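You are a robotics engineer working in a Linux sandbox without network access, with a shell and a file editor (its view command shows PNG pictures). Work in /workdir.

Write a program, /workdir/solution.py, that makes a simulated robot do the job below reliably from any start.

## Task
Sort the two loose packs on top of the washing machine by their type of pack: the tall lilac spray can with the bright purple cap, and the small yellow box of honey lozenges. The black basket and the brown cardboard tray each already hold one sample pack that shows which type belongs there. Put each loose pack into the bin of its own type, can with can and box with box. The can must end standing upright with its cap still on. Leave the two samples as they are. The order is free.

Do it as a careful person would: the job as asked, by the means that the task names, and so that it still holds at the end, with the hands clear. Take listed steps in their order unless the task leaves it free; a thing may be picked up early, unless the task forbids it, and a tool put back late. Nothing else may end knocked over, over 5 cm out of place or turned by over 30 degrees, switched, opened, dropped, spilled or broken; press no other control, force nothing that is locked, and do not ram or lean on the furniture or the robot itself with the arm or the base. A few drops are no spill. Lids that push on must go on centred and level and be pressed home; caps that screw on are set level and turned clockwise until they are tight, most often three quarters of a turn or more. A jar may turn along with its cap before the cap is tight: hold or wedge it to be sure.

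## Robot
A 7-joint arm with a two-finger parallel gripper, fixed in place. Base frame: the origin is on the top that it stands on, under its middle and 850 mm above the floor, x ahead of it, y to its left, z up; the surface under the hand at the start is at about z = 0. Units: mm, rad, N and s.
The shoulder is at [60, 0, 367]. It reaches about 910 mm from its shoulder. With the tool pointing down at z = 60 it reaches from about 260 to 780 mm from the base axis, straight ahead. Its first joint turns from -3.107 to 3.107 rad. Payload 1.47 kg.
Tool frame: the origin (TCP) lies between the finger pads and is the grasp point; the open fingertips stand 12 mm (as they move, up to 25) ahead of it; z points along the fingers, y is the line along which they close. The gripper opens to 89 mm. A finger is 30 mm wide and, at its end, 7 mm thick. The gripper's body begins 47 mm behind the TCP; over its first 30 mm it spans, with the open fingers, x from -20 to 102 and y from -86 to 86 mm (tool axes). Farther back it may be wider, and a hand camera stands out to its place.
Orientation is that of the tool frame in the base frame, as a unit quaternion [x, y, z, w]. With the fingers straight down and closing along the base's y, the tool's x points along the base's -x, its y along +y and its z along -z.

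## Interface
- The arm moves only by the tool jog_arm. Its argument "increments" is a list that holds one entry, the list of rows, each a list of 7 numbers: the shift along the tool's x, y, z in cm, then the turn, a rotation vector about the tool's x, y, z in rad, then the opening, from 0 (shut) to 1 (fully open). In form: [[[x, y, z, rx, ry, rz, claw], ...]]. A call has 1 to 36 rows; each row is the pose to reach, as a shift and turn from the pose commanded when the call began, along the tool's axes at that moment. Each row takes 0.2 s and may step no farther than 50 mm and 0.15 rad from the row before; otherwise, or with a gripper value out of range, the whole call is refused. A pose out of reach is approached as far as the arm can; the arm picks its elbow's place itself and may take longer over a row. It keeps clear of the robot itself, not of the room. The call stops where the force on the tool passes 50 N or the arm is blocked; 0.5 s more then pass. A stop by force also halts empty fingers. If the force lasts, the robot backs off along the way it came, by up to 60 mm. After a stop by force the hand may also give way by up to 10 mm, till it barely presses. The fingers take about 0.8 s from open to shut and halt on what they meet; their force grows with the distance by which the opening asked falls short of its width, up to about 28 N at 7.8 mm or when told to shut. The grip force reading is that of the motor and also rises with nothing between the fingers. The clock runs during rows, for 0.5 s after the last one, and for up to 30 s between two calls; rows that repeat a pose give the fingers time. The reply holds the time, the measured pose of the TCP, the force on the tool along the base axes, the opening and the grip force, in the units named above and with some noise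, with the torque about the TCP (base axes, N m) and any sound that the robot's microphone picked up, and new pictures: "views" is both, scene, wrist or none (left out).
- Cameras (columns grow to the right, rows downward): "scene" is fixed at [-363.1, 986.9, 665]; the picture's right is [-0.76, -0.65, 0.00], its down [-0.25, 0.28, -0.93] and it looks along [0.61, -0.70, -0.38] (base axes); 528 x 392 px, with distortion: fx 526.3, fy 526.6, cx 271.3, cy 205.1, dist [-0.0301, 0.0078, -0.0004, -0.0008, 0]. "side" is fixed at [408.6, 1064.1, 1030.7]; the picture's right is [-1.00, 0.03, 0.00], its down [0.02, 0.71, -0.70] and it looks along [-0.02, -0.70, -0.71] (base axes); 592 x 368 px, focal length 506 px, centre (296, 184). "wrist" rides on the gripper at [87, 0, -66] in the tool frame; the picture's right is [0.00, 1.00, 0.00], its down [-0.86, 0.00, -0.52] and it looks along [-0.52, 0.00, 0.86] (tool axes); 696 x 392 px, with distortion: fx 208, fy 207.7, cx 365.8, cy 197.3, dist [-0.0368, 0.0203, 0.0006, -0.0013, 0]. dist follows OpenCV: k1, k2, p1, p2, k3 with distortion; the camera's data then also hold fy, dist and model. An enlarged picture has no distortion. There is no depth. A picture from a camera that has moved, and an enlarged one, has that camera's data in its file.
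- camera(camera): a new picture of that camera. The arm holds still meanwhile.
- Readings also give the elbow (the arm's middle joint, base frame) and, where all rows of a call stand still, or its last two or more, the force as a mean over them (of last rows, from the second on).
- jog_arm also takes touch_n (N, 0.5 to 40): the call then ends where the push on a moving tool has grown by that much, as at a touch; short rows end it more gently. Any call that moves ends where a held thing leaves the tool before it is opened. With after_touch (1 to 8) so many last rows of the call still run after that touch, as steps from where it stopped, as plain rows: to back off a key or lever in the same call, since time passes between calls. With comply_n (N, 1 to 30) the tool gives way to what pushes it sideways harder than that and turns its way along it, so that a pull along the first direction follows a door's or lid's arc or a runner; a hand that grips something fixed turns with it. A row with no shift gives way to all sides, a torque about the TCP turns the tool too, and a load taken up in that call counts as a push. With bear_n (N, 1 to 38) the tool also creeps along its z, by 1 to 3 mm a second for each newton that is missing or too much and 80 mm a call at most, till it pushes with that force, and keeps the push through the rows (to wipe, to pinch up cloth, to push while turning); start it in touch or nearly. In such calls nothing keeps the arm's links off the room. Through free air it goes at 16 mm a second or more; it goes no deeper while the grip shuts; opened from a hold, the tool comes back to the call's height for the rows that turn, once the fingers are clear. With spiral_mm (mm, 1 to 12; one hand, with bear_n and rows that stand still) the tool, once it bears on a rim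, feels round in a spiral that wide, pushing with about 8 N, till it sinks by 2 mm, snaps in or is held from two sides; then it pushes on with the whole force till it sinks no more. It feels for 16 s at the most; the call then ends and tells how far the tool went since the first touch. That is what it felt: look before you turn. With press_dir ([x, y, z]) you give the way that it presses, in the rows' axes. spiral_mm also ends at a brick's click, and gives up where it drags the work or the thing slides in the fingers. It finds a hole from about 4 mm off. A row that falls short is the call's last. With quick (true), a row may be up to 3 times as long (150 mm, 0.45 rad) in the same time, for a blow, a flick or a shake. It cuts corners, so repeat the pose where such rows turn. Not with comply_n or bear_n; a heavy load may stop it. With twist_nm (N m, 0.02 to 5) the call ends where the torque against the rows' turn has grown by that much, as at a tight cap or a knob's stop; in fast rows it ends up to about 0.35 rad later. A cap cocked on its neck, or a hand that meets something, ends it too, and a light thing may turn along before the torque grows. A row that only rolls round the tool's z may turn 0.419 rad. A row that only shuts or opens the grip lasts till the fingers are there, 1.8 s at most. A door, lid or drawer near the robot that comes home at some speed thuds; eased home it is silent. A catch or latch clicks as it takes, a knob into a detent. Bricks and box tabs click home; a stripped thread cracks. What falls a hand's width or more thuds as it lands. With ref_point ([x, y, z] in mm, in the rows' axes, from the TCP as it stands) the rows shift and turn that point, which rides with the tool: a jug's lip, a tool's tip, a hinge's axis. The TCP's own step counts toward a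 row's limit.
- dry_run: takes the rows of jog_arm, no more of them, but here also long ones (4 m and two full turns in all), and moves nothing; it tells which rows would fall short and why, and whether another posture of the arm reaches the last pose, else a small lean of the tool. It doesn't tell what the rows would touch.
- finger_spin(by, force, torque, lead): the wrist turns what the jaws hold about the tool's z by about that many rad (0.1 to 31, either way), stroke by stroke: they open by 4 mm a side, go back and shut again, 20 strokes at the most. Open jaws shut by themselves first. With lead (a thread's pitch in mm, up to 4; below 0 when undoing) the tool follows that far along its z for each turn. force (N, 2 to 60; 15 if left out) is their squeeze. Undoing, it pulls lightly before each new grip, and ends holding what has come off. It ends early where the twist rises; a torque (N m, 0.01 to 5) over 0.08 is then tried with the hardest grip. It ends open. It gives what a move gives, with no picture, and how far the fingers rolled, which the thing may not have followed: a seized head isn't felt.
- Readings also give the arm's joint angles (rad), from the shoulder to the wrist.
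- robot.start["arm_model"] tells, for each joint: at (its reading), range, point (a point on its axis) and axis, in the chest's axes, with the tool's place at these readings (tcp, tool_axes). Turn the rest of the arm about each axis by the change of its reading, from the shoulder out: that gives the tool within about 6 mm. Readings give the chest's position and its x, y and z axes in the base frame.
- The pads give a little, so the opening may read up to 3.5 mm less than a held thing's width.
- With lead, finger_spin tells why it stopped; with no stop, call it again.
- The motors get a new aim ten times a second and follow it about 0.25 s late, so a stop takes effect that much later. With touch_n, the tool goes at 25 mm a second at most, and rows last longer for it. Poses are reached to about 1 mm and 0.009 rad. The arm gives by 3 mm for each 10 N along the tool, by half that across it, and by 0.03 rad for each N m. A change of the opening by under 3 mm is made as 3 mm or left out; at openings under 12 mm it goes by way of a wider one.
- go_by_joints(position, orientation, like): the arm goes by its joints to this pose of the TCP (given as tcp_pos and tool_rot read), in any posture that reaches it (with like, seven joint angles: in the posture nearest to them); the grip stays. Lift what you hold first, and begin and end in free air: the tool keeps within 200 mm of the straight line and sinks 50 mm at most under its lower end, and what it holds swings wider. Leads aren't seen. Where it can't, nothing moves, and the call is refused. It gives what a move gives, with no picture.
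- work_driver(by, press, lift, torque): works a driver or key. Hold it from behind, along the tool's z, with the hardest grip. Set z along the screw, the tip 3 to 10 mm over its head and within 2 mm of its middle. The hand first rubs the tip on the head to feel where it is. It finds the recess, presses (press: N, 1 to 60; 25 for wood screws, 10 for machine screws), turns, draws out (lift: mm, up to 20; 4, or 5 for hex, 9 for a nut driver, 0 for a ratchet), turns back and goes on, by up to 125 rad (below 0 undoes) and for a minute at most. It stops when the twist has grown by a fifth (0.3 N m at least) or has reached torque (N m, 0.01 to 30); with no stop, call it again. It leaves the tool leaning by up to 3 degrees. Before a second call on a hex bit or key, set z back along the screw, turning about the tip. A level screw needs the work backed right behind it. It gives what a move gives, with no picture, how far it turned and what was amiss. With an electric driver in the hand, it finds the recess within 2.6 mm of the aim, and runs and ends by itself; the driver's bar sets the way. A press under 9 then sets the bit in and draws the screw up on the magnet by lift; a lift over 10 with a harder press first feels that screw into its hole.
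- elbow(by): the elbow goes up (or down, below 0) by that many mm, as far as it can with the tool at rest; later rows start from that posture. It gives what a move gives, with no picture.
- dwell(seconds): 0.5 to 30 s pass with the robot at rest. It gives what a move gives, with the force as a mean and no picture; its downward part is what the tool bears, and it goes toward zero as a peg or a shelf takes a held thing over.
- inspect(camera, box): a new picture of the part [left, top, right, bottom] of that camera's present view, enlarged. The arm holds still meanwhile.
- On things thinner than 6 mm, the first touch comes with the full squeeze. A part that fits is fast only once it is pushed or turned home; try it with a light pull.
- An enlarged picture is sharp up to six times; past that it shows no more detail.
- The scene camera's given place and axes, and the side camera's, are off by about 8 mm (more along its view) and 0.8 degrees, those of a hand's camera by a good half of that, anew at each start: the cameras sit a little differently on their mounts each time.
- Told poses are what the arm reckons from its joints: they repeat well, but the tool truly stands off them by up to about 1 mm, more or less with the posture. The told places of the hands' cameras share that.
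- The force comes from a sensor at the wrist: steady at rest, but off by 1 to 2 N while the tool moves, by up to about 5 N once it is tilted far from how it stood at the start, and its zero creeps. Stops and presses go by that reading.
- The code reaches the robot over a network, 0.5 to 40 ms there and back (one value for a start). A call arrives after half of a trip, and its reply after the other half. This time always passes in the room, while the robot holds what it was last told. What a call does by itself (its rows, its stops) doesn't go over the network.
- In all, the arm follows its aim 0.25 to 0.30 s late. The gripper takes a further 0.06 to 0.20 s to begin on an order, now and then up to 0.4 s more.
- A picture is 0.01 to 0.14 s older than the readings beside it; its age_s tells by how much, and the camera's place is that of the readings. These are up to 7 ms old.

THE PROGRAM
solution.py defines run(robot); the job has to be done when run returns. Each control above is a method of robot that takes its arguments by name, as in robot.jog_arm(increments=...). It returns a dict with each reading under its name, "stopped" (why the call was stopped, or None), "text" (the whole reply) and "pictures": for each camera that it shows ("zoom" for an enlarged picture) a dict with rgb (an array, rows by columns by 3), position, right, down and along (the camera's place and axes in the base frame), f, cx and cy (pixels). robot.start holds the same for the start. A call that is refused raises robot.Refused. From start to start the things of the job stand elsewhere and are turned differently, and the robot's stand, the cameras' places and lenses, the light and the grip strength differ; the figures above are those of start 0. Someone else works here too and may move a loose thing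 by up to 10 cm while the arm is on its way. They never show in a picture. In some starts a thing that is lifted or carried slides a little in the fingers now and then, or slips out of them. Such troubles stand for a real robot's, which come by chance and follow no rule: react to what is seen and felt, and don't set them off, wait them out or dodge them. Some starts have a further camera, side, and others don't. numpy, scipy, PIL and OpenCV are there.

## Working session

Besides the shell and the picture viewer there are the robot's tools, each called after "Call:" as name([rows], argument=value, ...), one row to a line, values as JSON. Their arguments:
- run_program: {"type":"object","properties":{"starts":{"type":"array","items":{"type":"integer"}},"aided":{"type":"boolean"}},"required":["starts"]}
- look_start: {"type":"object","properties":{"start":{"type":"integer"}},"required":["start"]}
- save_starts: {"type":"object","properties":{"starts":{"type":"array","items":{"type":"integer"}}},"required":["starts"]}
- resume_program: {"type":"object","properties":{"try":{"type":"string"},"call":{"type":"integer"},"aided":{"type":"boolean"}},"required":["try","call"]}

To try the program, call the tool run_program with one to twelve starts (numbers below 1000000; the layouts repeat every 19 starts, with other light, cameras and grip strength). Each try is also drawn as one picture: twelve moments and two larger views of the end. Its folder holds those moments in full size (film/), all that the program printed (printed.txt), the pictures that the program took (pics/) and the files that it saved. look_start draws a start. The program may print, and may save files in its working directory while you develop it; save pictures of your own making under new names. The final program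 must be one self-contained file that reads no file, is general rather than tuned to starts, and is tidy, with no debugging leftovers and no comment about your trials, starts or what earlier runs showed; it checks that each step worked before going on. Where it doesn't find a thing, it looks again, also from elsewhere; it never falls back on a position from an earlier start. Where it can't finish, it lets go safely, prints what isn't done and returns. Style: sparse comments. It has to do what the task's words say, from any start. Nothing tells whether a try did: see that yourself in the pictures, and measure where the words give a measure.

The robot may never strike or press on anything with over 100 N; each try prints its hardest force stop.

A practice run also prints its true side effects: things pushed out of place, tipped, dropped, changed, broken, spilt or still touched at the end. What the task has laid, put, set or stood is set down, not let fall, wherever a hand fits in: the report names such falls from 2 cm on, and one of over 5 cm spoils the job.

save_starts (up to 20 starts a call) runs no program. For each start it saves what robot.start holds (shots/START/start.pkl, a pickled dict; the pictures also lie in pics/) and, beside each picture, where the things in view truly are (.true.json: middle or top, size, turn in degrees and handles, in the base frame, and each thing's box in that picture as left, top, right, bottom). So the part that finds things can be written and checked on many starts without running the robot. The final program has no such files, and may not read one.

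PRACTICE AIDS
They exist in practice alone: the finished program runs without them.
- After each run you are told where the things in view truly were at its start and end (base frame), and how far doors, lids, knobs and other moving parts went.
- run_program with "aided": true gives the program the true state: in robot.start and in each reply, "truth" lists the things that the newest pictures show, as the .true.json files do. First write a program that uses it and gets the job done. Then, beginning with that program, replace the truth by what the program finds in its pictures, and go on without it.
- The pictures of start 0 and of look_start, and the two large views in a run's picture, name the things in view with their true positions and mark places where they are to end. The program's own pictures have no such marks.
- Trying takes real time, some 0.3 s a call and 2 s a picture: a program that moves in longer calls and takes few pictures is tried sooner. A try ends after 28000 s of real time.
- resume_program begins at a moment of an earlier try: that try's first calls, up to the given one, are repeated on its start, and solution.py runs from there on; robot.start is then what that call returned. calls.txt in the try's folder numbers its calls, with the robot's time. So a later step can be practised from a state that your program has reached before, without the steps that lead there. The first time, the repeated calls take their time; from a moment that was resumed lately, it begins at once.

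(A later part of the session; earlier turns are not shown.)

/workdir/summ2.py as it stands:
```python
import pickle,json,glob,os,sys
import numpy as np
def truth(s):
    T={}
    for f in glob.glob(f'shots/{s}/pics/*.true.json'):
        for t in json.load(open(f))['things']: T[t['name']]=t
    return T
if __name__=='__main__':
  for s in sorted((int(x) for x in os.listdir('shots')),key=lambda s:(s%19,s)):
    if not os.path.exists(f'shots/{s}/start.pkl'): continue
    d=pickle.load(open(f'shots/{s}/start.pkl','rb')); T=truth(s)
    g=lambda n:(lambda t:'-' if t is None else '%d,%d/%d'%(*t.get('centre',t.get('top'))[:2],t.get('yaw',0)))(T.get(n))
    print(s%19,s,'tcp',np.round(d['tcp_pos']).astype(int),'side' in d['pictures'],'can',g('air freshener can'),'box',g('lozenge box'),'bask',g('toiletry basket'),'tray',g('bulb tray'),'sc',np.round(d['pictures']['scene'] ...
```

```bash
cd /workdir; cat > kin.py <<'E'
import numpy as np
from scipy.spatial.transform import Rotation as Rot
AX=np.array([[0,0,1],[0,1,0],[0,0,1],[0,1,0],[0,0,1],[0,1,0],[0,0,1]],float)
PT=np.array([[60,0,367],[60,0,367],[60,0,660],[112.5,0,660],[35,0,1002.5],[35,0,1002.5],[-41,0,1099.5]],float)
TCP0=np.array([-41,0,1249.3]); R0=np.diag([-1.,-1,1])
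def frames(q):
    R=np.eye(3);t=np.zeros(3);out=[]
    for a,p,x in zip(AX,PT,q):
        r=Rot.from_rotvec(a*x).as_matrix()
        t=R@(p-r@p)+t; R=R@r; out.append((R,t))
    return out
def fk(q):
    R,t=frames(q)[-1]; return R@TCP0+t,R@R0
def jac(q):
    F=frames(q);p=F[-1][0]@TCP0+F[-1][1];J=np.zeros((6,7))
    for i,(R,t) in enumerate(F):
        a=R@AX[i];J[:3,i]=np.cross(a,p-(R@PT[i]+t));J[3:,i]=a
    return J
E
cat > solution.py <<'E'
import numpy as np, pickle, time
from scipy.spatial.transform import Rotation as Rot
LOG=[]
def run(robot):
    S={'r':robot.start,'p':np.array(robot.start['tcp_pos']),'R':Rot.from_quat(robot.start['tool_rot']),'g':1.0}
    def rec(tag,r):
        LOG.append((tag,r)); S['r']=r
        print(tag,r.get('time'),r.get('tcp_pos'),r.get('tool_rot'),r.get('joint angles'),r.get('elbow'),r.get('grip_width'),r.get('stopped'))
    def move(p=None,R=None,g=None,views='none'):
        p=S['p'] if p is None else np.array(p,float); R=S['R'] if R is None else R; g=S['g'] if g is None else g
        d=S['R'].inv().apply(p-S['p']); w=(S['R'].inv()*R).as_rotvec()
        n=int(max(2,np.ceil(np.linalg.norm(d)/30),np.ceil(np.linalg.norm(w)/0.12),6 if g!=S['g'] else 0))
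        rows=[[*(d*k/n/10),*(w*k/n),g] for k in range(1,n+1)]
        r=robot.jog_arm(increments=[[list(map(float,x)) for x in rows]],views=views); S.update(p=p,R=R,g=g); rec('move',r); return r
    D=Rot.from_quat([0,1,0,0]); Z=lambda a:Rot.from_euler('z',a,degrees=True)
    rec('start',robot.start)
    r=move([420,150,330]); print(r['text'])
    def shots(tag):
        for cam in ('scene','side'):
            c=robot.start['pictures'][cam]; v=S['p']+S['R'].apply([0,0,-90])-c['position']
            u=c['cx']+c['f']*(v@c['right'])/(v@c['along']); w=c['cy']+c['f']*(v@c['down'])/(v@c['along']); h=200*c['f']/(v@c['along'])
            H,W=c['rgb'].shape[:2]
            r=robot.inspect(camera=cam,box=[int(max(0,u-h)),int(max(0,w-h)),int(min(W,u+h)),int(min(H,w+h))]); rec(tag+cam,r)
        rec(tag+'wrist',robot.camera(camera='wrist'))
    move([400,200,260]); shots('a')
    print(S['r']['text'])
    move(R=Z(90)*D); shots('b')
    move(g=0.6); shots('c')
    move(g=0.27); shots('d')
    move(g=0.0); shots('e')
    move(g=1.0)
    for cam in ('scene','side'): rec('full'+cam,robot.camera(camera=cam))
    for p in ([400,300,300],[300,350,300],[500,300,350],[400,200,300]): move(p)
    r=robot.elbow(by=60); rec('elbow',r); print(r['text'])
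    for p in ([400,300,300],[300,350,300],[500,300,350],[400,200,300]): move(p)
    for t in (20,40,60): move(R=Rot.from_euler('y',-t,degrees=True)*Z(90)*D)
    r=robot.dry_run(increments=[[[0,0,10,0,0,0,1],[0,0,80,0,0,0,1]]]); print(r)
    r=robot.go_by_joints(position=[400,200,330],orientation=[0,1,0,0]); rec('gbj',r); print(r['text'])
    pickle.dump(LOG,open('log.pkl','wb'))
E
```

```text
(no output)
```

Call:
run_program(starts=[1])

```text
start 1: the program ran to its end; ended at 37 s after 38 calls; force stops 0; side effects: none; picture: runs/003_start1/film.png
truly, at the start (base frame, mm): lozenge box middle [266.0, 70.0, 35.0], turned 179.0 degrees; black basket top [360.0, -111.0, 3.0], turned 180.0 degrees; air freshener can middle [550.0, 95.0, 106.0], turned -137.0 degrees; bulb tray top [660.0, -91.0, 3.0], turned 180.0 degrees; air freshener can cap middle [550.0, 95.0, 220.0], turned -137.0 degrees; toiletry basket middle [360.0, -111.0, 59.0], turned 180.0 degrees; face mask box middle [310.0, -136.0, 49.0], turned 180.0 degrees; disinfectant can cap middle [760.0, -91.0, 179.0], turned 180.0 degrees; wool wash bottle middle [467.0, -284.0, 623.0], turned -179.0 degrees; stain powder tub middle [354.0, -302.0, 586.0], turned 179.0 degrees; bulb tray middle [660.0, -91.0, 18.0], turned 180.0 degrees; disinfectant can middle [760.0, -91.0, 87.0], turned 180.0 degrees; washer cold valve middle [450.0, -404.0, 170.0], turned to 90.0 degrees (shut 0.0, open 90.0); fabric softener bottle middle [582.0, -287.0, 653.0], turned -178.0 degrees; washer hot valve middle [590.0, -404.0, 170.0], turned to 90.0 degrees (shut 0.0, open 90.0); stain powder tub cap middle [354.0, -302.0, 637.0], turned 179.0 degrees
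truly, at the end (base frame, mm): lozenge box middle [266.0, 70.0, 35.0], turned 179.0 degrees; black basket top [360.0, -111.0, 3.0], turned 180.0 degrees; air freshener can middle [550.0, 95.0, 106.0], turned -137.0 degrees; bulb tray top [660.0, -91.0, 3.0], turned 180.0 degrees; air freshener can cap middle [550.0, 95.0, 220.0], turned -137.0 degrees; washing machine power button middle [370.0, 166.0, -89.0], slid to -0.0 (shut 0.0, open 2.0); washing machine program dial middle [525.0, 174.0, -73.0], turned to 0.0 degrees (shut 0.0, open 315.0); toiletry basket middle [360.0, -111.0, 59.0], turned 180.0 degrees; washing machine start button middle [265.0, 166.0, -89.0], slid to -0.0 (shut 0.0, open 2.0); face mask box middle [310.0, -136.0, 49.0], turned 180.0 degrees
truly, parts that move: washer cold valve turns from 0 (shut) to 90 (open) degrees: 90 at the start, 90 to 90 on the way, 90 at the end; washer hot valve turns from 0 (shut) to 90 (open) degrees: 90 at the start, 90 to 90 on the way, 90 at the end; washing machine program dial turns from 0 (shut) to 315 (open) degrees: 0 at the start, 0 to 0 on the way, 0 at the end; washing machine power button slides from 0 (shut) to 2 (open) mm: -0 at the start, -0 to -0 on the way, -0 at the end; washing machine start button slides from 0 (shut) to 2 (open) mm: -0 at the start, -0 to -0 on the way, -0 at the end
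99.2, 200.4, 299.5] [0.708, -0.706, 0.0, -0.001] [-1.344, -1.676, 1.018, 2.222, 1.304, 2.07, 1.105] [37.2, 297.0, 363.9] 88.8 None
elbow 24.5 [399.7, 200.2, 299.4] [0.708, -0.706, -0.001, 0.001] [-1.234, -1.473, 1.107, 2.231, 1.196, 1.869, 1.166] [8.8, 289.1, 419.1] 88.8 None
time: 24.5
tcp_pos: [399.7, 200.2, 299.4]
tool_rot: [0.708, -0.706, -0.001, 0.001]
force: [-0.1, 0.1, 0.2]
moment: [-0.02, -0.02, 0.0]
grip_width: 88.8
grasp_force: 0.0
joint angles: [-1.234, -1.473, 1.107, 2.231, 1.196, 1.869, 1.166]
elbow: [8.8, 289.1, 419.1]
chest position: [-0.0, 0.0, 367.0]
chest axes: [[1.0, 0.0, 0.0], [0.0, 1.0, 0.0], [0.0, 0.0, 1.0]]
move 25.8 [399.5, 299.9, 299.1] [0.708, -0.706, 0.001, 0.002] [-1.197, -1.47, 1.155, 2.03, 1.283, 1.892, 1.415] [-0.9, 287.2, 417.1] 88.8 None
move 27.5 [299.2, 349.9, 299.4] [0.708, -0.706, 0.001, -0.001] [-1.059, -1.794, 0.948, 2.117, 1.436, 2.213, 1.559] [-46.2, 275.9, 331.9] 88.8 None
move 29.6 [500.1, 300.0, 349.6] [0.708, -0.706, -0.001, 0.002] [-1.623, -1.459, 1.07, 1.616, 1.417, 2.065, 1.401] [121.0, 286.1, 425.0] 88.8 None
move 31.4 [399.5, 200.0, 299.4] [0.708, -0.706, 0.0, 0.0] [-1.333, -1.655, 1.026, 2.22, 1.292, 2.051, 1.11] [34.9, 296.9, 369.0] 88.8 None
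move 32.5 [399.6, 200.0, 299.9] [0.698, -0.695, 0.122, -0.122] [-1.063, -1.834, 1.035, 2.496, 1.436, 1.778, 1.199] [-42.1, 275.3, 316.9] 88.8 None
move 33.8 [400.0, 199.7, 299.8] [0.688, -0.686, 0.167, -0.165] [-1.025, -2.025, 1.028, 2.583, 1.55, 1.794, 1.241] [-44.0, 257.9, 263.1] 88.8 None
move 34.5 [400.0, 199.7, 299.9] [0.689, -0.687, 0.166, -0.164] [-1.025, -2.025, 1.028, 2.583, 1.548, 1.794, 1.239] [-44.0, 258.9, 263.1] 88.8 None
{'stopped': None, 'text': "would fall short: row 1, 2 (row 1: the arm would meet the robot's body; short by 95.0 mm and 0.0 rad; no clear posture reaches the last pose from here)", 'would fall short': "row 1, 2 (row 1: the arm would meet the robot's body; short by 95.0 mm and 0.0 rad; no clear posture reaches the last pose from here)", 'pictures': {}}
gbj 36.9 [399.8, 199.8, 329.9] [0.002, 1.0, 0.0, 0.002] [-1.375, -1.62, 0.962, 2.161, 1.244, 2.094, 2.676] [44.8, 297.0, 382.9] 88.8 None
time: 36.9
tcp_pos: [399.8, 199.8, 329.9]
tool_rot: [0.002, 1.0, 0.0, 0.002]
force: [-0.1, 0.1, 0.0]
moment: [-0.02, -0.01, 0.0]
grip_width: 88.8
grasp_force: 0.0
joint angles: [-1.375, -1.62, 0.962, 2.161, 1.244, 2.094, 2.676]
elbow: [44.8, 297.0, 382.9]
chest position: [-0.0, 0.0, 367.0]
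chest axes: [[1.0, 0.0, 0.0], [0.0, 1.0, 0.0], [0.0, 0.0, 1.0]]
```

```bash
cd /workdir; ls runs/003_start1 runs/003_start1/pics | head -70; grep -E '^(move|start|elbow |gbj)' runs/003_start1/printed.txt; cat runs/003_start1/calls.txt | cut -c1-150 | head -12; python3 - <<'E'
import pickle,cv2,numpy as np
L=pickle.load(open('/workdir/runs/003_start1/log.pkl','rb'))
ims=[]
for tag,r in L:
    if tag[1:] in('scene','side') and tag[0] in 'abd':
        p=r['pictures']['zoom']; print(tag,{a:(b.shape if a=='rgb' else b) for a,b in p.items()} if tag=='ascene' else p['rgb'].shape)
        im=p['rgb'][:,:,::-1]; k=min(500/im.shape[0],500/im.shape[1]); im=cv2.resize(im,None,fx=k,fy=k); c=np.zeros((500,500,3),np.uint8); c[:im.shape[0],:im.shape[1]]=im[:500,:500]; ims.append(c)
cv2.imwrite('/workdir/m1.png',np.vstack([np.hstack(ims[0::2]),np.hstack(ims[1::2])]))
E
```

```text
runs/003_start1:
calls.txt
film
film.png
log.pkl
pics
printed.txt
solution.py

runs/003_start1/pics:
000_scene.json
000_scene.png
000_side.json
000_side.png
000_wrist.json
000_wrist.png
003_zoom.json
003_zoom.png
004_zoom.json
004_zoom.png
005_wrist.json
005_wrist.png
008_zoom.json
008_zoom.png
009_zoom.json
009_zoom.png
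010_wrist.json
010_wrist.png
012_zoom.json
012_zoom.png
013_zoom.json
013_zoom.png
014_wrist.json
014_wrist.png
016_zoom.json
016_zoom.png
017_zoom.json
017_zoom.png
018_wrist.json
018_wrist.png
021_zoom.json
021_zoom.png
022_zoom.json
022_zoom.png
023_wrist.json
023_wrist.png
025_scene.json
025_scene.png
026_side.json
026_side.png
start 0.0 [460.8, -47.4, 328.2] [0.001, 1.0, 0.001, 0.001] [-1.63, -0.883, 1.176, 2.206, 0.806, 1.433, 2.361] [121.0, 210.0, 568.3] 88.8 None
move 2.0 [419.5, 150.4, 329.6] [0.001, 1.0, -0.001, 0.001] [-1.196, -1.121, 1.122, 2.224, 0.946, 1.614, 2.747] [11.0, 253.0, 515.0] 88.8 None
move 3.1 [399.3, 200.0, 259.6] [0.001, 1.0, 0.0, 0.001] [-1.084, -1.215, 1.271, 2.321, 1.11, 1.536, 2.834] [-21.9, 261.0, 483.9] 88.8 None
move 6.6 [399.9, 200.0, 259.6] [0.709, -0.705, -0.001, 0.0] [-1.04, -1.075, 1.293, 2.328, 1.028, 1.421, 1.311] [-23.1, 242.1, 519.0] 88.8 None
move 9.1 [399.9, 199.9, 259.6] [0.708, -0.706, -0.001, 0.0] [-1.04, -1.075, 1.293, 2.33, 1.028, 1.421, 1.312] [-23.1, 242.1, 519.0] 52.8 None
move 11.3 [399.9, 199.9, 259.5] [0.708, -0.706, -0.001, 0.0] [-1.04, -1.075, 1.293, 2.33, 1.028, 1.421, 1.312] [-23.1, 242.1, 519.0] 23.9 None
move 13.6 [399.9, 199.9, 259.5] [0.708, -0.706, -0.001, 0.0] [-1.04, -1.075, 1.293, 2.33, 1.028, 1.421, 1.312] [-23.1, 242.1, 519.0] 0.0 None
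move 16.3 [399.9, 199.9, 259.4] [0.708, -0.706, -0.001, 0.0] [-1.04, -1.075, 1.293, 2.33, 1.028, 1.419, 1.311] [-23.1, 242.1, 519.0] 88.8 None
move 17.7 [399.5, 300.6, 299.7] [-0.707, 0.707, 0.0, -0.001] [-1.054, -1.089, 1.319, 2.058, 1.03, 1.55, 1.543] [-21.1, 245.9, 514.0] 88.8 None
move 19.7 [299.7, 349.7, 299.4] [0.708, -0.706, 0.001, 0.0] [-1.068, -1.803, 0.941, 2.115, 1.442, 2.224, 1.557] [-42.9, 277.0, 330.0] 88.8 None
move 21.9 [500.2, 300.2, 349.9] [0.708, -0.706, -0.001, 0.002] [-1.621, -1.454, 1.073, 1.614, 1.414, 2.061, 1.403] [120.9, 285.0, 426.1] 88.8 None
move 23.4 [399.2, 200.4, 299.5] [0.708, -0.706, 0.0, -0.001] [-1.344, -1.676, 1.018, 2.222, 1.304, 2.07, 1.105] [37.2, 297.0, 363.9] 88.8 None
elbow 24.5 [399.7, 200.2, 299.4] [0.708, -0.706, -0.001, 0.001] [-1.234, -1.473, 1.107, 2.231, 1.196, 1.869, 1.166] [8.8, 289.1, 419.1] 88.8 None
move 25.8 [399.5, 299.9, 299.1] [0.708, -0.706, 0.001, 0.002] [-1.197, -1.47, 1.155, 2.03, 1.283, 1.892, 1.415] [-0.9, 287.2, 417.1] 88.8 None
move 27.5 [299.2, 349.9, 299.4] [0.708, -0.706, 0.001, -0.001] [-1.059, -1.794, 0.948, 2.117, 1.436, 2.213, 1.559] [-46.2, 275.9, 331.9] 88.8 None
move 29.6 [500.1, 300.0, 349.6] [0.708, -0.706, -0.001, 0.002] [-1.623, -1.459, 1.07, 1.616, 1.417, 2.065, 1.401] [121.0, 286.1, 425.0] 88.8 None
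move 31.4 [399.5, 200.0, 299.4] [0.708, -0.706, 0.0, 0.0] [-1.333, -1.655, 1.026, 2.22, 1.292, 2.051, 1.11] [34.9, 296.9, 369.0] 88.8 None
move 32.5 [399.6, 200.0, 299.9] [0.698, -0.695, 0.122, -0.122] [-1.063, -1.834, 1.035, 2.496, 1.436, 1.778, 1.199] [-42.1, 275.3, 316.9] 88.8 None
move 33.8 [400.0, 199.7, 299.8] [0.688, -0.686, 0.167, -0.165] [-1.025, -2.025, 1.028, 2.583, 1.55, 1.794, 1.241] [-44.0, 257.9, 263.1] 88.8 None
move 34.5 [400.0, 199.7, 299.9] [0.689, -0.687, 0.166, -0.164] [-1.025, -2.025, 1.028, 2.583, 1.548, 1.794, 1.239] [-44.0, 258.9, 263.1] 88.8 None
gbj 36.9 [399.8, 199.8, 329.9] [0.002, 1.0, 0.0, 0.002] [-1.375, -1.62, 0.962, 2.161, 1.244, 2.094, 2.676] [44.8, 297.0, 382.9] 88.8 None
1 2.0 s jog_arm
2 3.1 s jog_arm
3 3.2 s inspect
4 3.2 s inspect
5 3.2 s camera
6 6.6 s jog_arm
7 6.6 s inspect
8 6.7 s inspect
9 6.7 s camera
10 9.1 s jog_arm
11 9.1 s inspect
12 9.1 s inspect
ascene {'position': array([ 594.2, 1130.9,  543.2]), 'right': array([-0.9844,  0.1758,  0.    ]), 'down': array([ 0.0526,  0.2944, -0.9542]), 'along': array([-0.1678, -0.9394, -0.299 ]), 'f': 945.1, 'cx': 237.2, 'cy': 295.7, 'age_s': 0.04, 'rgb': (393, 528, 3)}
aside (368, 592, 3)
bscene (393, 528, 3)
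bside (368, 592, 3)
dscene (393, 528, 3)
dside (368, 592, 3)
```

View /workdir/m1.png

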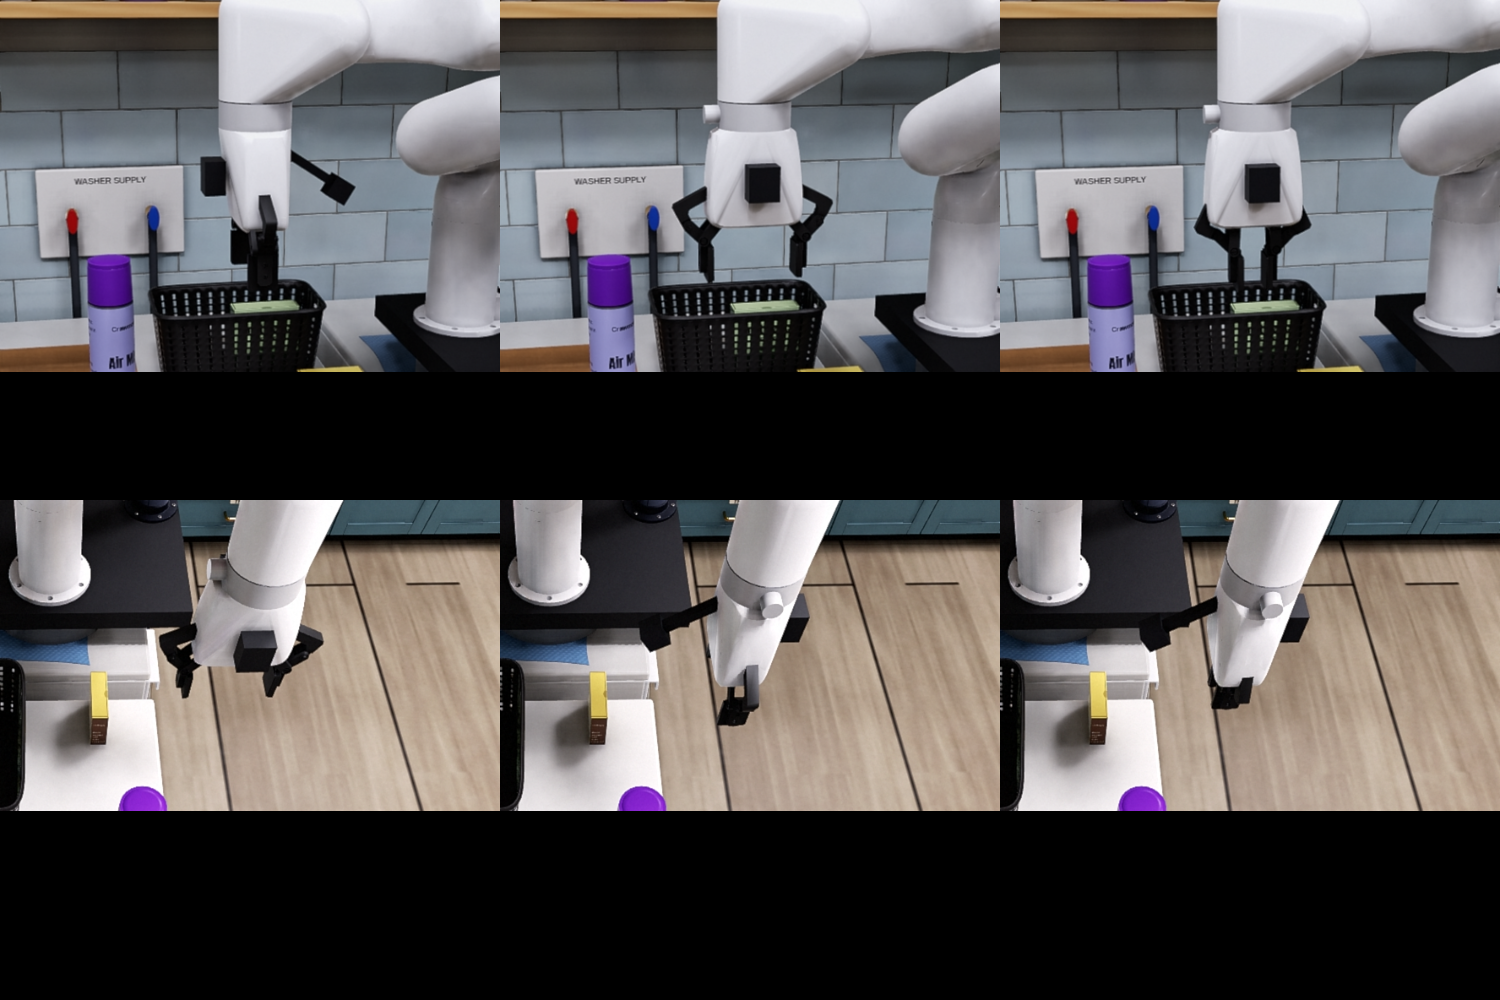

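```bash
cd /workdir; cat > iktest.py <<'E'
import pickle,numpy as np,sys
from kin import *
np.set_printoptions(suppress=True,precision=3,linewidth=150)
L=[(t,r) for t,r in pickle.load(open(sys.argv[1],'rb')) if t in('start','move','elbow','gbj')]
def track(q,p1,R1,W=np.ones(7),n=30):
    p0,R0_=fk(q); w=Rot.from_matrix(R1@R0_.T).as_rotvec(); q=q.copy()
    for k in range(1,n+1):
        p=p0+(p1-p0)*k/n; R=Rot.from_rotvec(w*k/n).as_matrix()@R0_
        for _ in range(3):
            a,b=fk(q); e=np.r_[p-a,Rot.from_matrix(R@b.T).as_rotvec()]; J=jac(q)
            q+=W*(np.linalg.pinv(J*W)@e)
    return q
for (t0,a),(t1,b) in zip(L,L[1:]):
    qa,qb=np.array(a['joint angles']),np.array(b['joint angles'])
    if np.abs(qa-qb).max()<.01: continue
    p,R=fk(qb); print(t1,p-b['tcp_pos'],'dq',qb-qa,'minnorm',track(qa,p,R)-qa)
E
python3 iktest.py runs/003_start1/log.pkl
```

```text
move [-0.01  -0.534 -0.339] dq [ 0.434 -0.238 -0.054  0.018  0.14   0.181  0.386] minnorm [ 0.434 -0.237 -0.054  0.018  0.14   0.181  0.386]
move [-0.321 -0.392 -0.421] dq [ 0.112 -0.094  0.149  0.097  0.164 -0.078  0.087] minnorm [ 0.112 -0.093  0.149  0.097  0.163 -0.079  0.087]
move [-0.073  0.492  0.24 ] dq [ 0.044  0.14   0.022  0.007 -0.082 -0.115 -1.523] minnorm [ 0.093  0.278  0.034  0.02  -0.173 -0.226 -1.46 ]
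move [ 0.042 -0.164  0.045] dq [-0.014 -0.014  0.026 -0.272  0.002  0.131  0.232] minnorm [-0.008  0.005  0.033 -0.27  -0.011  0.115  0.24 ]
move [-0.592  0.212  0.137] dq [-0.014 -0.714 -0.378  0.057  0.412  0.674  0.014] minnorm [ 0.31  -0.095 -0.083  0.099  0.034  0.063  0.187]
move [0.088 0.441 0.327] dq [-0.553  0.349  0.132 -0.501 -0.028 -0.163 -0.154] minnorm [-0.585  0.294  0.078 -0.503  0.03  -0.104 -0.161]
move [-0.049 -0.364 -0.534] dq [ 0.277 -0.222 -0.055  0.608 -0.11   0.009 -0.298] minnorm [ 0.287 -0.206 -0.047  0.609 -0.119 -0.008 -0.294]
elbow [ 0.457 -0.142 -0.308] dq [ 0.11   0.203  0.089  0.009 -0.108 -0.201  0.061] minnorm [-0.005  0.003  0.001 -0.006 -0.001  0.001  0.001]
move [ 0.286 -0.008  0.576] dq [ 0.037  0.003  0.048 -0.201  0.087  0.023  0.249] minnorm [ 0.033 -0.007  0.043 -0.202  0.093  0.032  0.247]
move [-0.578  0.108  0.11 ] dq [ 0.138 -0.324 -0.207  0.087  0.153  0.321  0.144] minnorm [ 0.285 -0.09  -0.064  0.099  0.008  0.072  0.193]
move [ 0.101 -0.156 -0.066] dq [-0.564  0.335  0.122 -0.501 -0.019 -0.148 -0.158] minnorm [-0.589  0.292  0.08  -0.503  0.026 -0.102 -0.164]
move [-0.229  0.505  0.595] dq [ 0.29  -0.196 -0.044  0.604 -0.125 -0.014 -0.291] minnorm [ 0.285 -0.204 -0.048  0.603 -0.121 -0.005 -0.293]
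move [ 0.286 -0.238  0.03 ] dq [ 0.27  -0.179  0.009  0.276  0.144 -0.273  0.089] minnorm [ 0.216 -0.261 -0.027  0.274  0.184 -0.184  0.08 ]
move [0.205 0.291 0.273] dq [ 0.038 -0.191 -0.007  0.087  0.114  0.016  0.042] minnorm [ 0.089 -0.11   0.027  0.088  0.077 -0.07   0.045]
gbj [-0.023  0.051 -0.542] dq [-0.35   0.405 -0.066 -0.422 -0.304  0.3    1.437] minnorm [-0.395  0.345 -0.101 -0.427 -0.27   0.366  1.417]
```

```bash
cd /workdir; cat > dev.py <<'E'
import pickle,json,glob,os,itertools,numpy as np,cv2
from scipy.spatial.transform import Rotation as Rot
from scipy.optimize import least_squares
from kin import *
np.set_printoptions(suppress=True,precision=3,linewidth=170)
def load(s): return pickle.load(open(f'/workdir/shots/{s}/start.pkl','rb'))
def things(s,cam): return json.load(open(f'/workdir/shots/{s}/pics/000_{cam}.true.json'))['things']
def starts(): return sorted(int(x) for x in os.listdir('/workdir/shots') if os.path.exists(f'/workdir/shots/{x}/start.pkl'))
def proj(c,P):
    v=(np.asarray(P,float)-c['position'])@np.array([c['right'],c['down'],c['along']]).T
    z=np.maximum(v[...,2],1); x,y=v[...,0]/z,v[...,1]/z; k1,k2,p1,p2,k3=c.get('dist',np.zeros(5)); r=x*x+y*y; g=1+k1*r+k2*r*r+k3*r**3
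    return np.stack([c['cx']+c['f']*(x*g+2*p1*x*y+p2*(r+2*x*x)),c['cy']+c.get('fy',c['f'])*(y*g+p1*(r+2*y*y)+2*p2*x*y)],-1)
def corners(t):
    a=np.radians(t['yaw']);R=Rot.from_euler('z',a).as_matrix()
    return np.array(list(itertools.product([-.5,.5],repeat=3)))*t['size']@R.T+t['centre']
def shifted(c,x):
    c=dict(c);R=Rot.from_rotvec(x[3:6]).as_matrix();c['position']=c['position']+x[:3]
    for k in('right','down','along'):c[k]=R@c[k]
    return c
def calib(s,cam,verbose=False):
    c=load(s)['pictures'][cam];T=[t for t in things(s,cam) if 'box' in t and len(t.get('size',[]))==3 and 'cap' not in t['name']]
    def res(x):
        d=shifted(c,x);o=[]
        for t in T:
            u=proj(d,corners(t));o+=list(np.r_[u.min(0),u.max(0)]-t['box'])
        return np.r_[np.array(o)/.5,x[:3]/8,x[3:]/.014]
    r=least_squares(res,np.zeros(6),loss='soft_l1',x_scale=[1,1,1,.001,.001,.001])
    if verbose: print(s,cam,len(T),r.x[:3],np.degrees(r.x[3:]),np.abs(r.fun[:-6]).max()/2 if T else 0,np.mean(r.fun[:-6])/2 if T else 0)
    return shifted(c,r.x)
def ray(c,uv):
    K=np.array([[c['f'],0,c['cx']],[0,c.get('fy',c['f']),c['cy']],[0,0,1]])
    x=cv2.undistortPoints(np.array(uv,float).reshape(-1,1,2),K,np.array(c.get('dist',np.zeros(5)))).reshape(-1,2)
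    return x[:,:1]*c['right']+x[:,1:]*c['down']+c['along']
def onz(c,uv,z):
    d=ray(c,uv);return c['position']+d*((z-c['position'][2])/d[:,2])[:,None]
def line(im,c,a,b,col,k=1):
    P=np.linspace(a,b,20);P=P[(P-c['position'])@c['along']>30]
    if len(P)>1: cv2.polylines(im,[np.round(np.clip(((proj(c,P)+.5)*k-.5),-1e4,1e4)*16).astype(np.int32)],False,col,1,cv2.LINE_AA,4)
def wire(im,c,C,col,k=1):
    for i in range(8):
        for b in(1,2,4):
            if not i&b: line(im,c,C[i],C[i|b],col,k)
def grid(ims,n,w=None,h=None):
    h=h or max(i.shape[0] for i in ims);w=w or max(i.shape[1] for i in ims);o=np.zeros((h*((len(ims)+n-1)//n),w*n,3),np.uint8)
    for j,i in enumerate(ims):
        k=min(h/i.shape[0],w/i.shape[1]); 
        if k<1:i=cv2.resize(i,(int(i.shape[1]*k),int(i.shape[0]*k)),interpolation=cv2.INTER_AREA)
        o[j//n*h:j//n*h+i.shape[0],j%n*w:j%n*w+i.shape[1]]=i
    return o
E
python3 - <<'E'
import sys; sys.path.insert(0,'/workdir')
from dev import *
for s in starts()[:12]:
    for cam in('scene','side','wrist'): calib(s,cam,True)
E
```

```text
0 scene 3 [ 4.385 12.445  3.638] [ 0.259  0.908 -0.085] 13.095460018100596 -0.6646404505459742
0 side 3 [ 4.915 13.77  18.765] [ 0.414  0.357 -0.008] 19.160448753879336 -0.3142707446806637
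0 wrist 3 [  6.587 -17.803  33.97 ] [ 5.653 -0.408 -1.011] 13.950392558847057 0.1499831565438375
1 scene 9 [-1.629  2.155 -9.358] [-0.34   0.202  0.216] 59.93754837011406 -3.3657794574352105
1 side 8 [-77.014 -10.888 218.98 ] [ 2.095 -7.825  1.584] 72.51079153893484 3.470906780919288
1 wrist 6 [-14.953  -0.908  39.672] [ 0.037  1.57  -0.02 ] 56.588656121830695 -1.4497534325534005
3 scene 7 [-84.403  35.318  95.647] [3.202 1.696 2.172] 75.9952094367782 -0.3310569748751218
3 side 4 [-30.768 -33.543 103.995] [ 4.056 -4.267 -1.617] 11.386457615938951 -0.06064596169931846
3 wrist 4 [-23.381 -13.953  15.052] [ 1.762 -1.375 -0.261] 16.94807560140913 -2.200236295528512
4 scene 8 [-39.975 -70.219 -12.554] [ 1.338 -0.2   -0.233] 31.054560673207334 1.320944390713545
4 side 7 [-209.335 -273.939    2.854] [10.603 -6.144 -5.608] 77.45369310026797 7.359488195422015
4 wrist 4 [23.452  2.703 44.744] [-1.184  4.442  0.794] 26.715755124896077 0.22376537868140467
5 scene 3 [-16.56   49.575  34.404] [0.658 0.538 0.231] 10.990862563913765 -0.9353886352170401
5 side 3 [ 0.472 -0.351 32.928] [ 1.16  -0.8    0.489] 14.697705284015768 -0.8582577361937531
5 wrist 3 [ -9.567 -13.927  39.751] [ 5.949  1.764 -1.777] 10.74740742405993 1.0895843510238852
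6 scene 6 [ 6.373 43.651 63.113] [ 1.41  -0.158  0.567] 24.407416129431795 -0.7010628537973886
6 side 6 [16.528 -1.3   72.866] [2.194 2.309 0.635] 16.22392689696204 -0.03760489382543142
6 wrist 5 [ 2.214 -5.379 28.952] [ 1.672  3.117 -0.29 ] 15.517618587950551 -1.0009984859795444
7 scene 2 [ 1.05  64.964 54.886] [ 1.718 -2.268 -0.138] 3.8295815212985076 0.11246120801507331
7 side 2 [-3.751 11.022 45.708] [ 0.541 -1.64  -0.005] 14.65057115115684 -1.828707985397502
7 wrist 2 [ 8.035 -9.991 31.353] [ 3.989 -0.666 -1.372] 15.153354069413496 -2.2614509303997377
8 scene 6 [ -1.729 -27.747  10.152] [-0.109 -0.303  0.199] 14.390919722582083 -1.0881978098376475
8 side 8 [-36.699 -76.476  -0.786] [ 3.174  0.321 -0.228] 84.81896191829406 -4.951411942980805
8 wrist 5 [-1.902 35.858 10.074] [-6.116 -0.264 -6.044] 139.798375333075 20.7033504727329
9 scene 6 [13.026 -8.679 17.308] [-0.334  0.876  0.881] 13.789523459407746 -1.0357566303379286
9 side 6 [ 3.925  7.523 63.919] [ 0.197  1.896 -0.7  ] 15.76573642030965 -0.14214251425525326
9 wrist 6 [ 20.369 -11.333  20.689] [ 1.451  3.772 -0.049] 26.293586560428253 -0.12782133939186124
10 scene 6 [-0.951 -1.397  6.857] [-0.582  0.686  0.243] 15.74643973119197 -1.0732472782697755
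10 side 6 [35.932  2.847 77.9  ] [-1.431  3.507 -0.015] 42.804864231070496 -1.924850798401221
10 wrist 4 [ -28.904 -102.657   14.485] [12.629 -1.79  10.687] 96.78496242047379 -2.6198001319650803
11 scene 4 [-0.053 32.711 28.385] [ 0.84   0.019 -0.038] 33.91071083499094 1.0407100567042775
11 side 4 [-2.344  4.05  11.069] [ 0.429 -0.224  0.722] 13.605678873054842 -0.7029227334750976
11 wrist 4 [  5.595 -14.365  57.029] [6.068 4.235 0.465] 16.16806161463421 -0.6885218198028804
12 scene 4 [-6.184 -4.107 22.533] [0.475 0.569 0.257] 17.356808182968507 -0.8967934274508824
12 side 4 [-16.545 -42.294  86.719] [ 4.501 -2.754 -2.283] 20.06754571126436 0.1296798714447167
12 wrist 4 [-10.782  -9.394  17.932] [ 2.019  0.22  -0.203] 16.14910293412572 -1.7237197293760254
```

```bash
cd /workdir; cat > ov1.py <<'E'
from dev import *
from summ2 import truth
import sys
def B(lo,hi): return np.array(list(itertools.product(*zip(lo,hi))),float)
def room(s):
    T={}
    for k in (s%19,s%19+19):
        if os.path.exists(f'shots/{k}/start.pkl'): T.update(truth(k))
    b=T.get('toiletry basket'); a=np.radians(b['yaw']); u=np.array([np.cos(a),np.sin(a),0]); n=np.array([-u[1],u[0],0])
    v=T.get('washer cold valve')
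    return T,u,n,(None if v is None else np.array(v['centre'])*[1,1,0])
if __name__=='__main__':
  ims=[]
  for a in sys.argv[1:]:
    s,cam=a.split(':');s=int(s);c=load(s)['pictures'][cam];k=1.5
    im=cv2.resize(c['rgb'][:,:,::-1],None,fx=k,fy=k,interpolation=cv2.INTER_CUBIC)
    wire(im,c,B((-200,-150,65),(140,150,100)),(0,255,0),k)
    for dx,dy in((30,0),(-30,0),(0,30),(0,-30)): line(im,c,[-150+dx,110+dy,100],[-150+dx,110+dy,900],(0,255,255),k)
    T,u,n,v=room(s)
    if v is not None:
        M=np.array([u,n,[0,0,1]])
        wire(im,c,B((-400,-160,505),(700,46,530))@M+v,(0,0,255),k)
        wire(im,c,B((-370,-600,-20),(230,0,0))@M+v,(255,0,0),k)
        wire(im,c,B((-200,46,110),(60,46,260))@M+v,(255,0,255),k)
    ims.append(im)
  cv2.imwrite('m1.png',grid(ims,2))
E
python3 ov1.py 1:scene 1:side 9:side 17:side 6:scene 4:scene
```

```text
(no output)
```

View /workdir/m1.png

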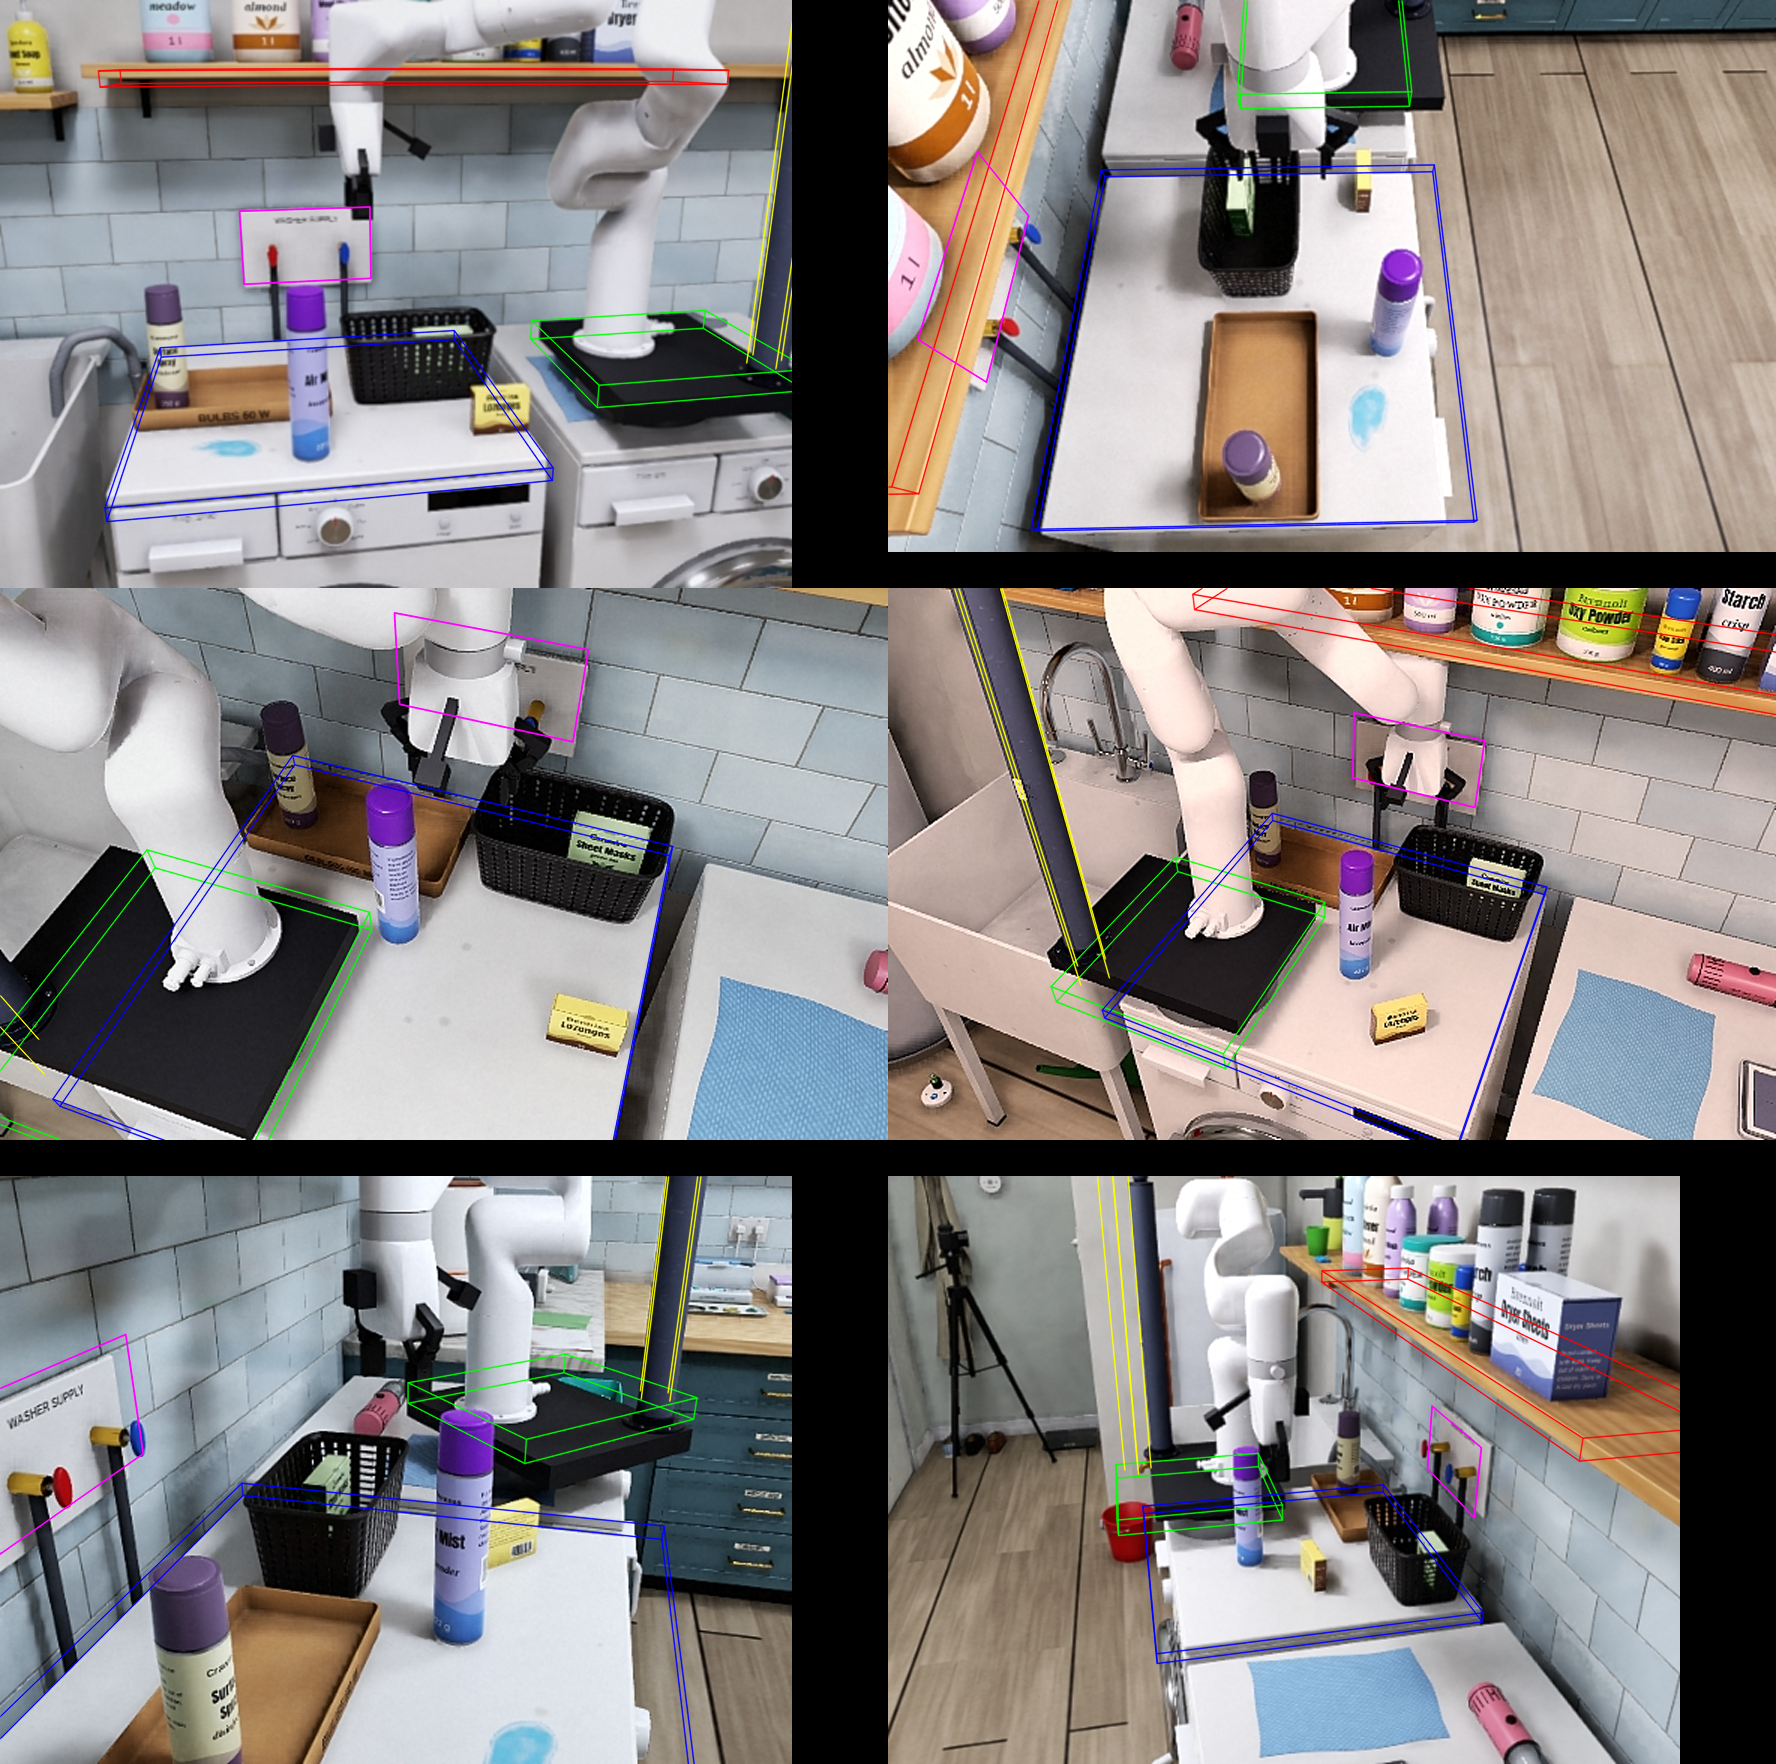

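```bash
cd /workdir; python3 - <<'E'
from dev import *
def bp(s,cam,off,pts,z,k=1.5):
    c=load(s)['pictures'][cam]; print(s,cam,np.round(onz(c,(np.array(pts)-off+.5)/k-.5,z)[:,:2]).tolist(),'base at',np.round((proj(c,[60,0,100])+.5)*k+off))
bp(17,'side',(888,588),[(1146,856),(1325,908),(1236,1020),(1050,958),(1075,950),(1224,916)],100)
bp(9,'side',(0,588),[(108,846),(359,912),(248,1120),(226,935)],100)
bp(1,'side',(888,0),[(1444,97),(1230,92)],100)
bp(0,'scene',(0,0),[(336,290),(470,345),(465,322),(420,262)],100,1)
bp(5,'wrist',(0,0),[(142,152),(70,20)],100,1)
bp(14,'wrist',(0,0),[(270,76),(303,78)],100,1)
bp(9,'wrist',(0,0),[(475,78),(460,78)],100,1)
bp(9,'wrist',(0,0),[(475,78),(460,78)],65,1)
bp(13,'wrist',(0,0),[(532,132),(522,132)],100,1)
E
```

```text
17 side [[120.0, 199.0], [126.0, -158.0], [-142.0, -138.0], [-154.0, 190.0], [-124.0, 165.0], [40.0, -12.0]] base at [1224.  907.]
9 side [[129.0, 199.0], [136.0, -139.0], [-126.0, -135.0], [57.0, -8.0]] base at [221. 932.]
1 side [[154.0, 205.0], [136.0, -162.0]] base at [1324.   60.]
0 scene [[145.0, 197.0], [-135.0, 197.0], [-101.0, 135.0], [69.0, -26.0]] base at [419. 268.]
5 wrist [[134.0, 249.0], [29.0, 261.0]] base at [-642.  -32.]
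14 wrist [[131.0, 196.0], [133.0, 229.0]] base at [-47. -61.]
9 wrist [[138.0, -118.0], [138.0, -134.0]] base at [660. -45.]
9 wrist [[138.0, -102.0], [139.0, -120.0]] base at [660. -45.]
13 wrist [[133.0, -126.0], [133.0, -141.0]] base at [669.  69.]
```

```bash
cd /workdir; ls; cat > solution.py <<'E'
import numpy as np, pickle, time
from scipy.spatial.transform import Rotation as Rot
AX=np.array([[0,0,1],[0,1,0],[0,0,1],[0,1,0],[0,0,1],[0,1,0],[0,0,1]],float)
PT=np.array([[60,0,367],[60,0,367],[60,0,660],[112.5,0,660],[35,0,1002.5],[35,0,1002.5],[-41,0,1099.5]],float)
TCP0=np.array([-41,0,1249.3]); R0=np.diag([-1.,-1,1])
def fk(q):
    R=np.eye(3);t=np.zeros(3)
    for a,p,x in zip(AX,PT,q):
        r=Rot.from_rotvec(a*x).as_matrix(); t=R@(p-r@p)+t; R=R@r
    return R@TCP0+t,R@R0
def run(robot):
    LOG=[]
    def go(q,pics=True):
        p,R=fk(q)
        try: r=robot.go_by_joints(position=p.tolist(),orientation=Rot.from_matrix(R).as_quat().tolist(),like=list(map(float,q)))
        except robot.Refused as e: print('refused',q,e); return
        print(r['time'],np.round(np.array(r['joint angles'])-q,3),np.round(r['tcp_pos']-p,1),r['stopped'])
        if pics:
            for cam in('scene','side'): LOG.append((cam,robot.camera(camera=cam)))
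    q0=np.array(robot.start['joint angles'])
    go([-1.196,-1.121,1.122,2.224,0.946,1.614,2.747],False)
    go([0.3,-0.3,0.0,2.0,0,1.4,2.7],False)
    for q in ([0.2,0.3,0,1.6,0,0.4,0],[0.2,0.35,1.57,1.2,0,0.0,0],[0.25,0.8,0.0,0.8,1.57,0.0,0],[0.25,1.0,0,0.7,0,-0.0,1.57],[0.25,1.0,0,0.7,0,0.3,1.57],[1.2,0.3,0,1.8,0,1.0,0],[1.2,0.3,0,1.8,1.57,1.3,0]):
        go(np.array(q))
    q=np.array([1.2,0.3,0,1.8,0,1.0,0])
    for d in (0,0.01,0.03,0.06,0.1,0.2,0.4,0.8):
        q=q-[d*.5,0,0,0,0,0,d]; go(q,False)
    pickle.dump(LOG,open('log.pkl','wb'))
E
```

```text
dev.py
iktest.py
kin.py
m1.png
m2.png
m3.png
m4.png
m5.png
mont.py
ov1.py
pics
runs
shots
solution.py
start0
summ.py
summ2.py
```

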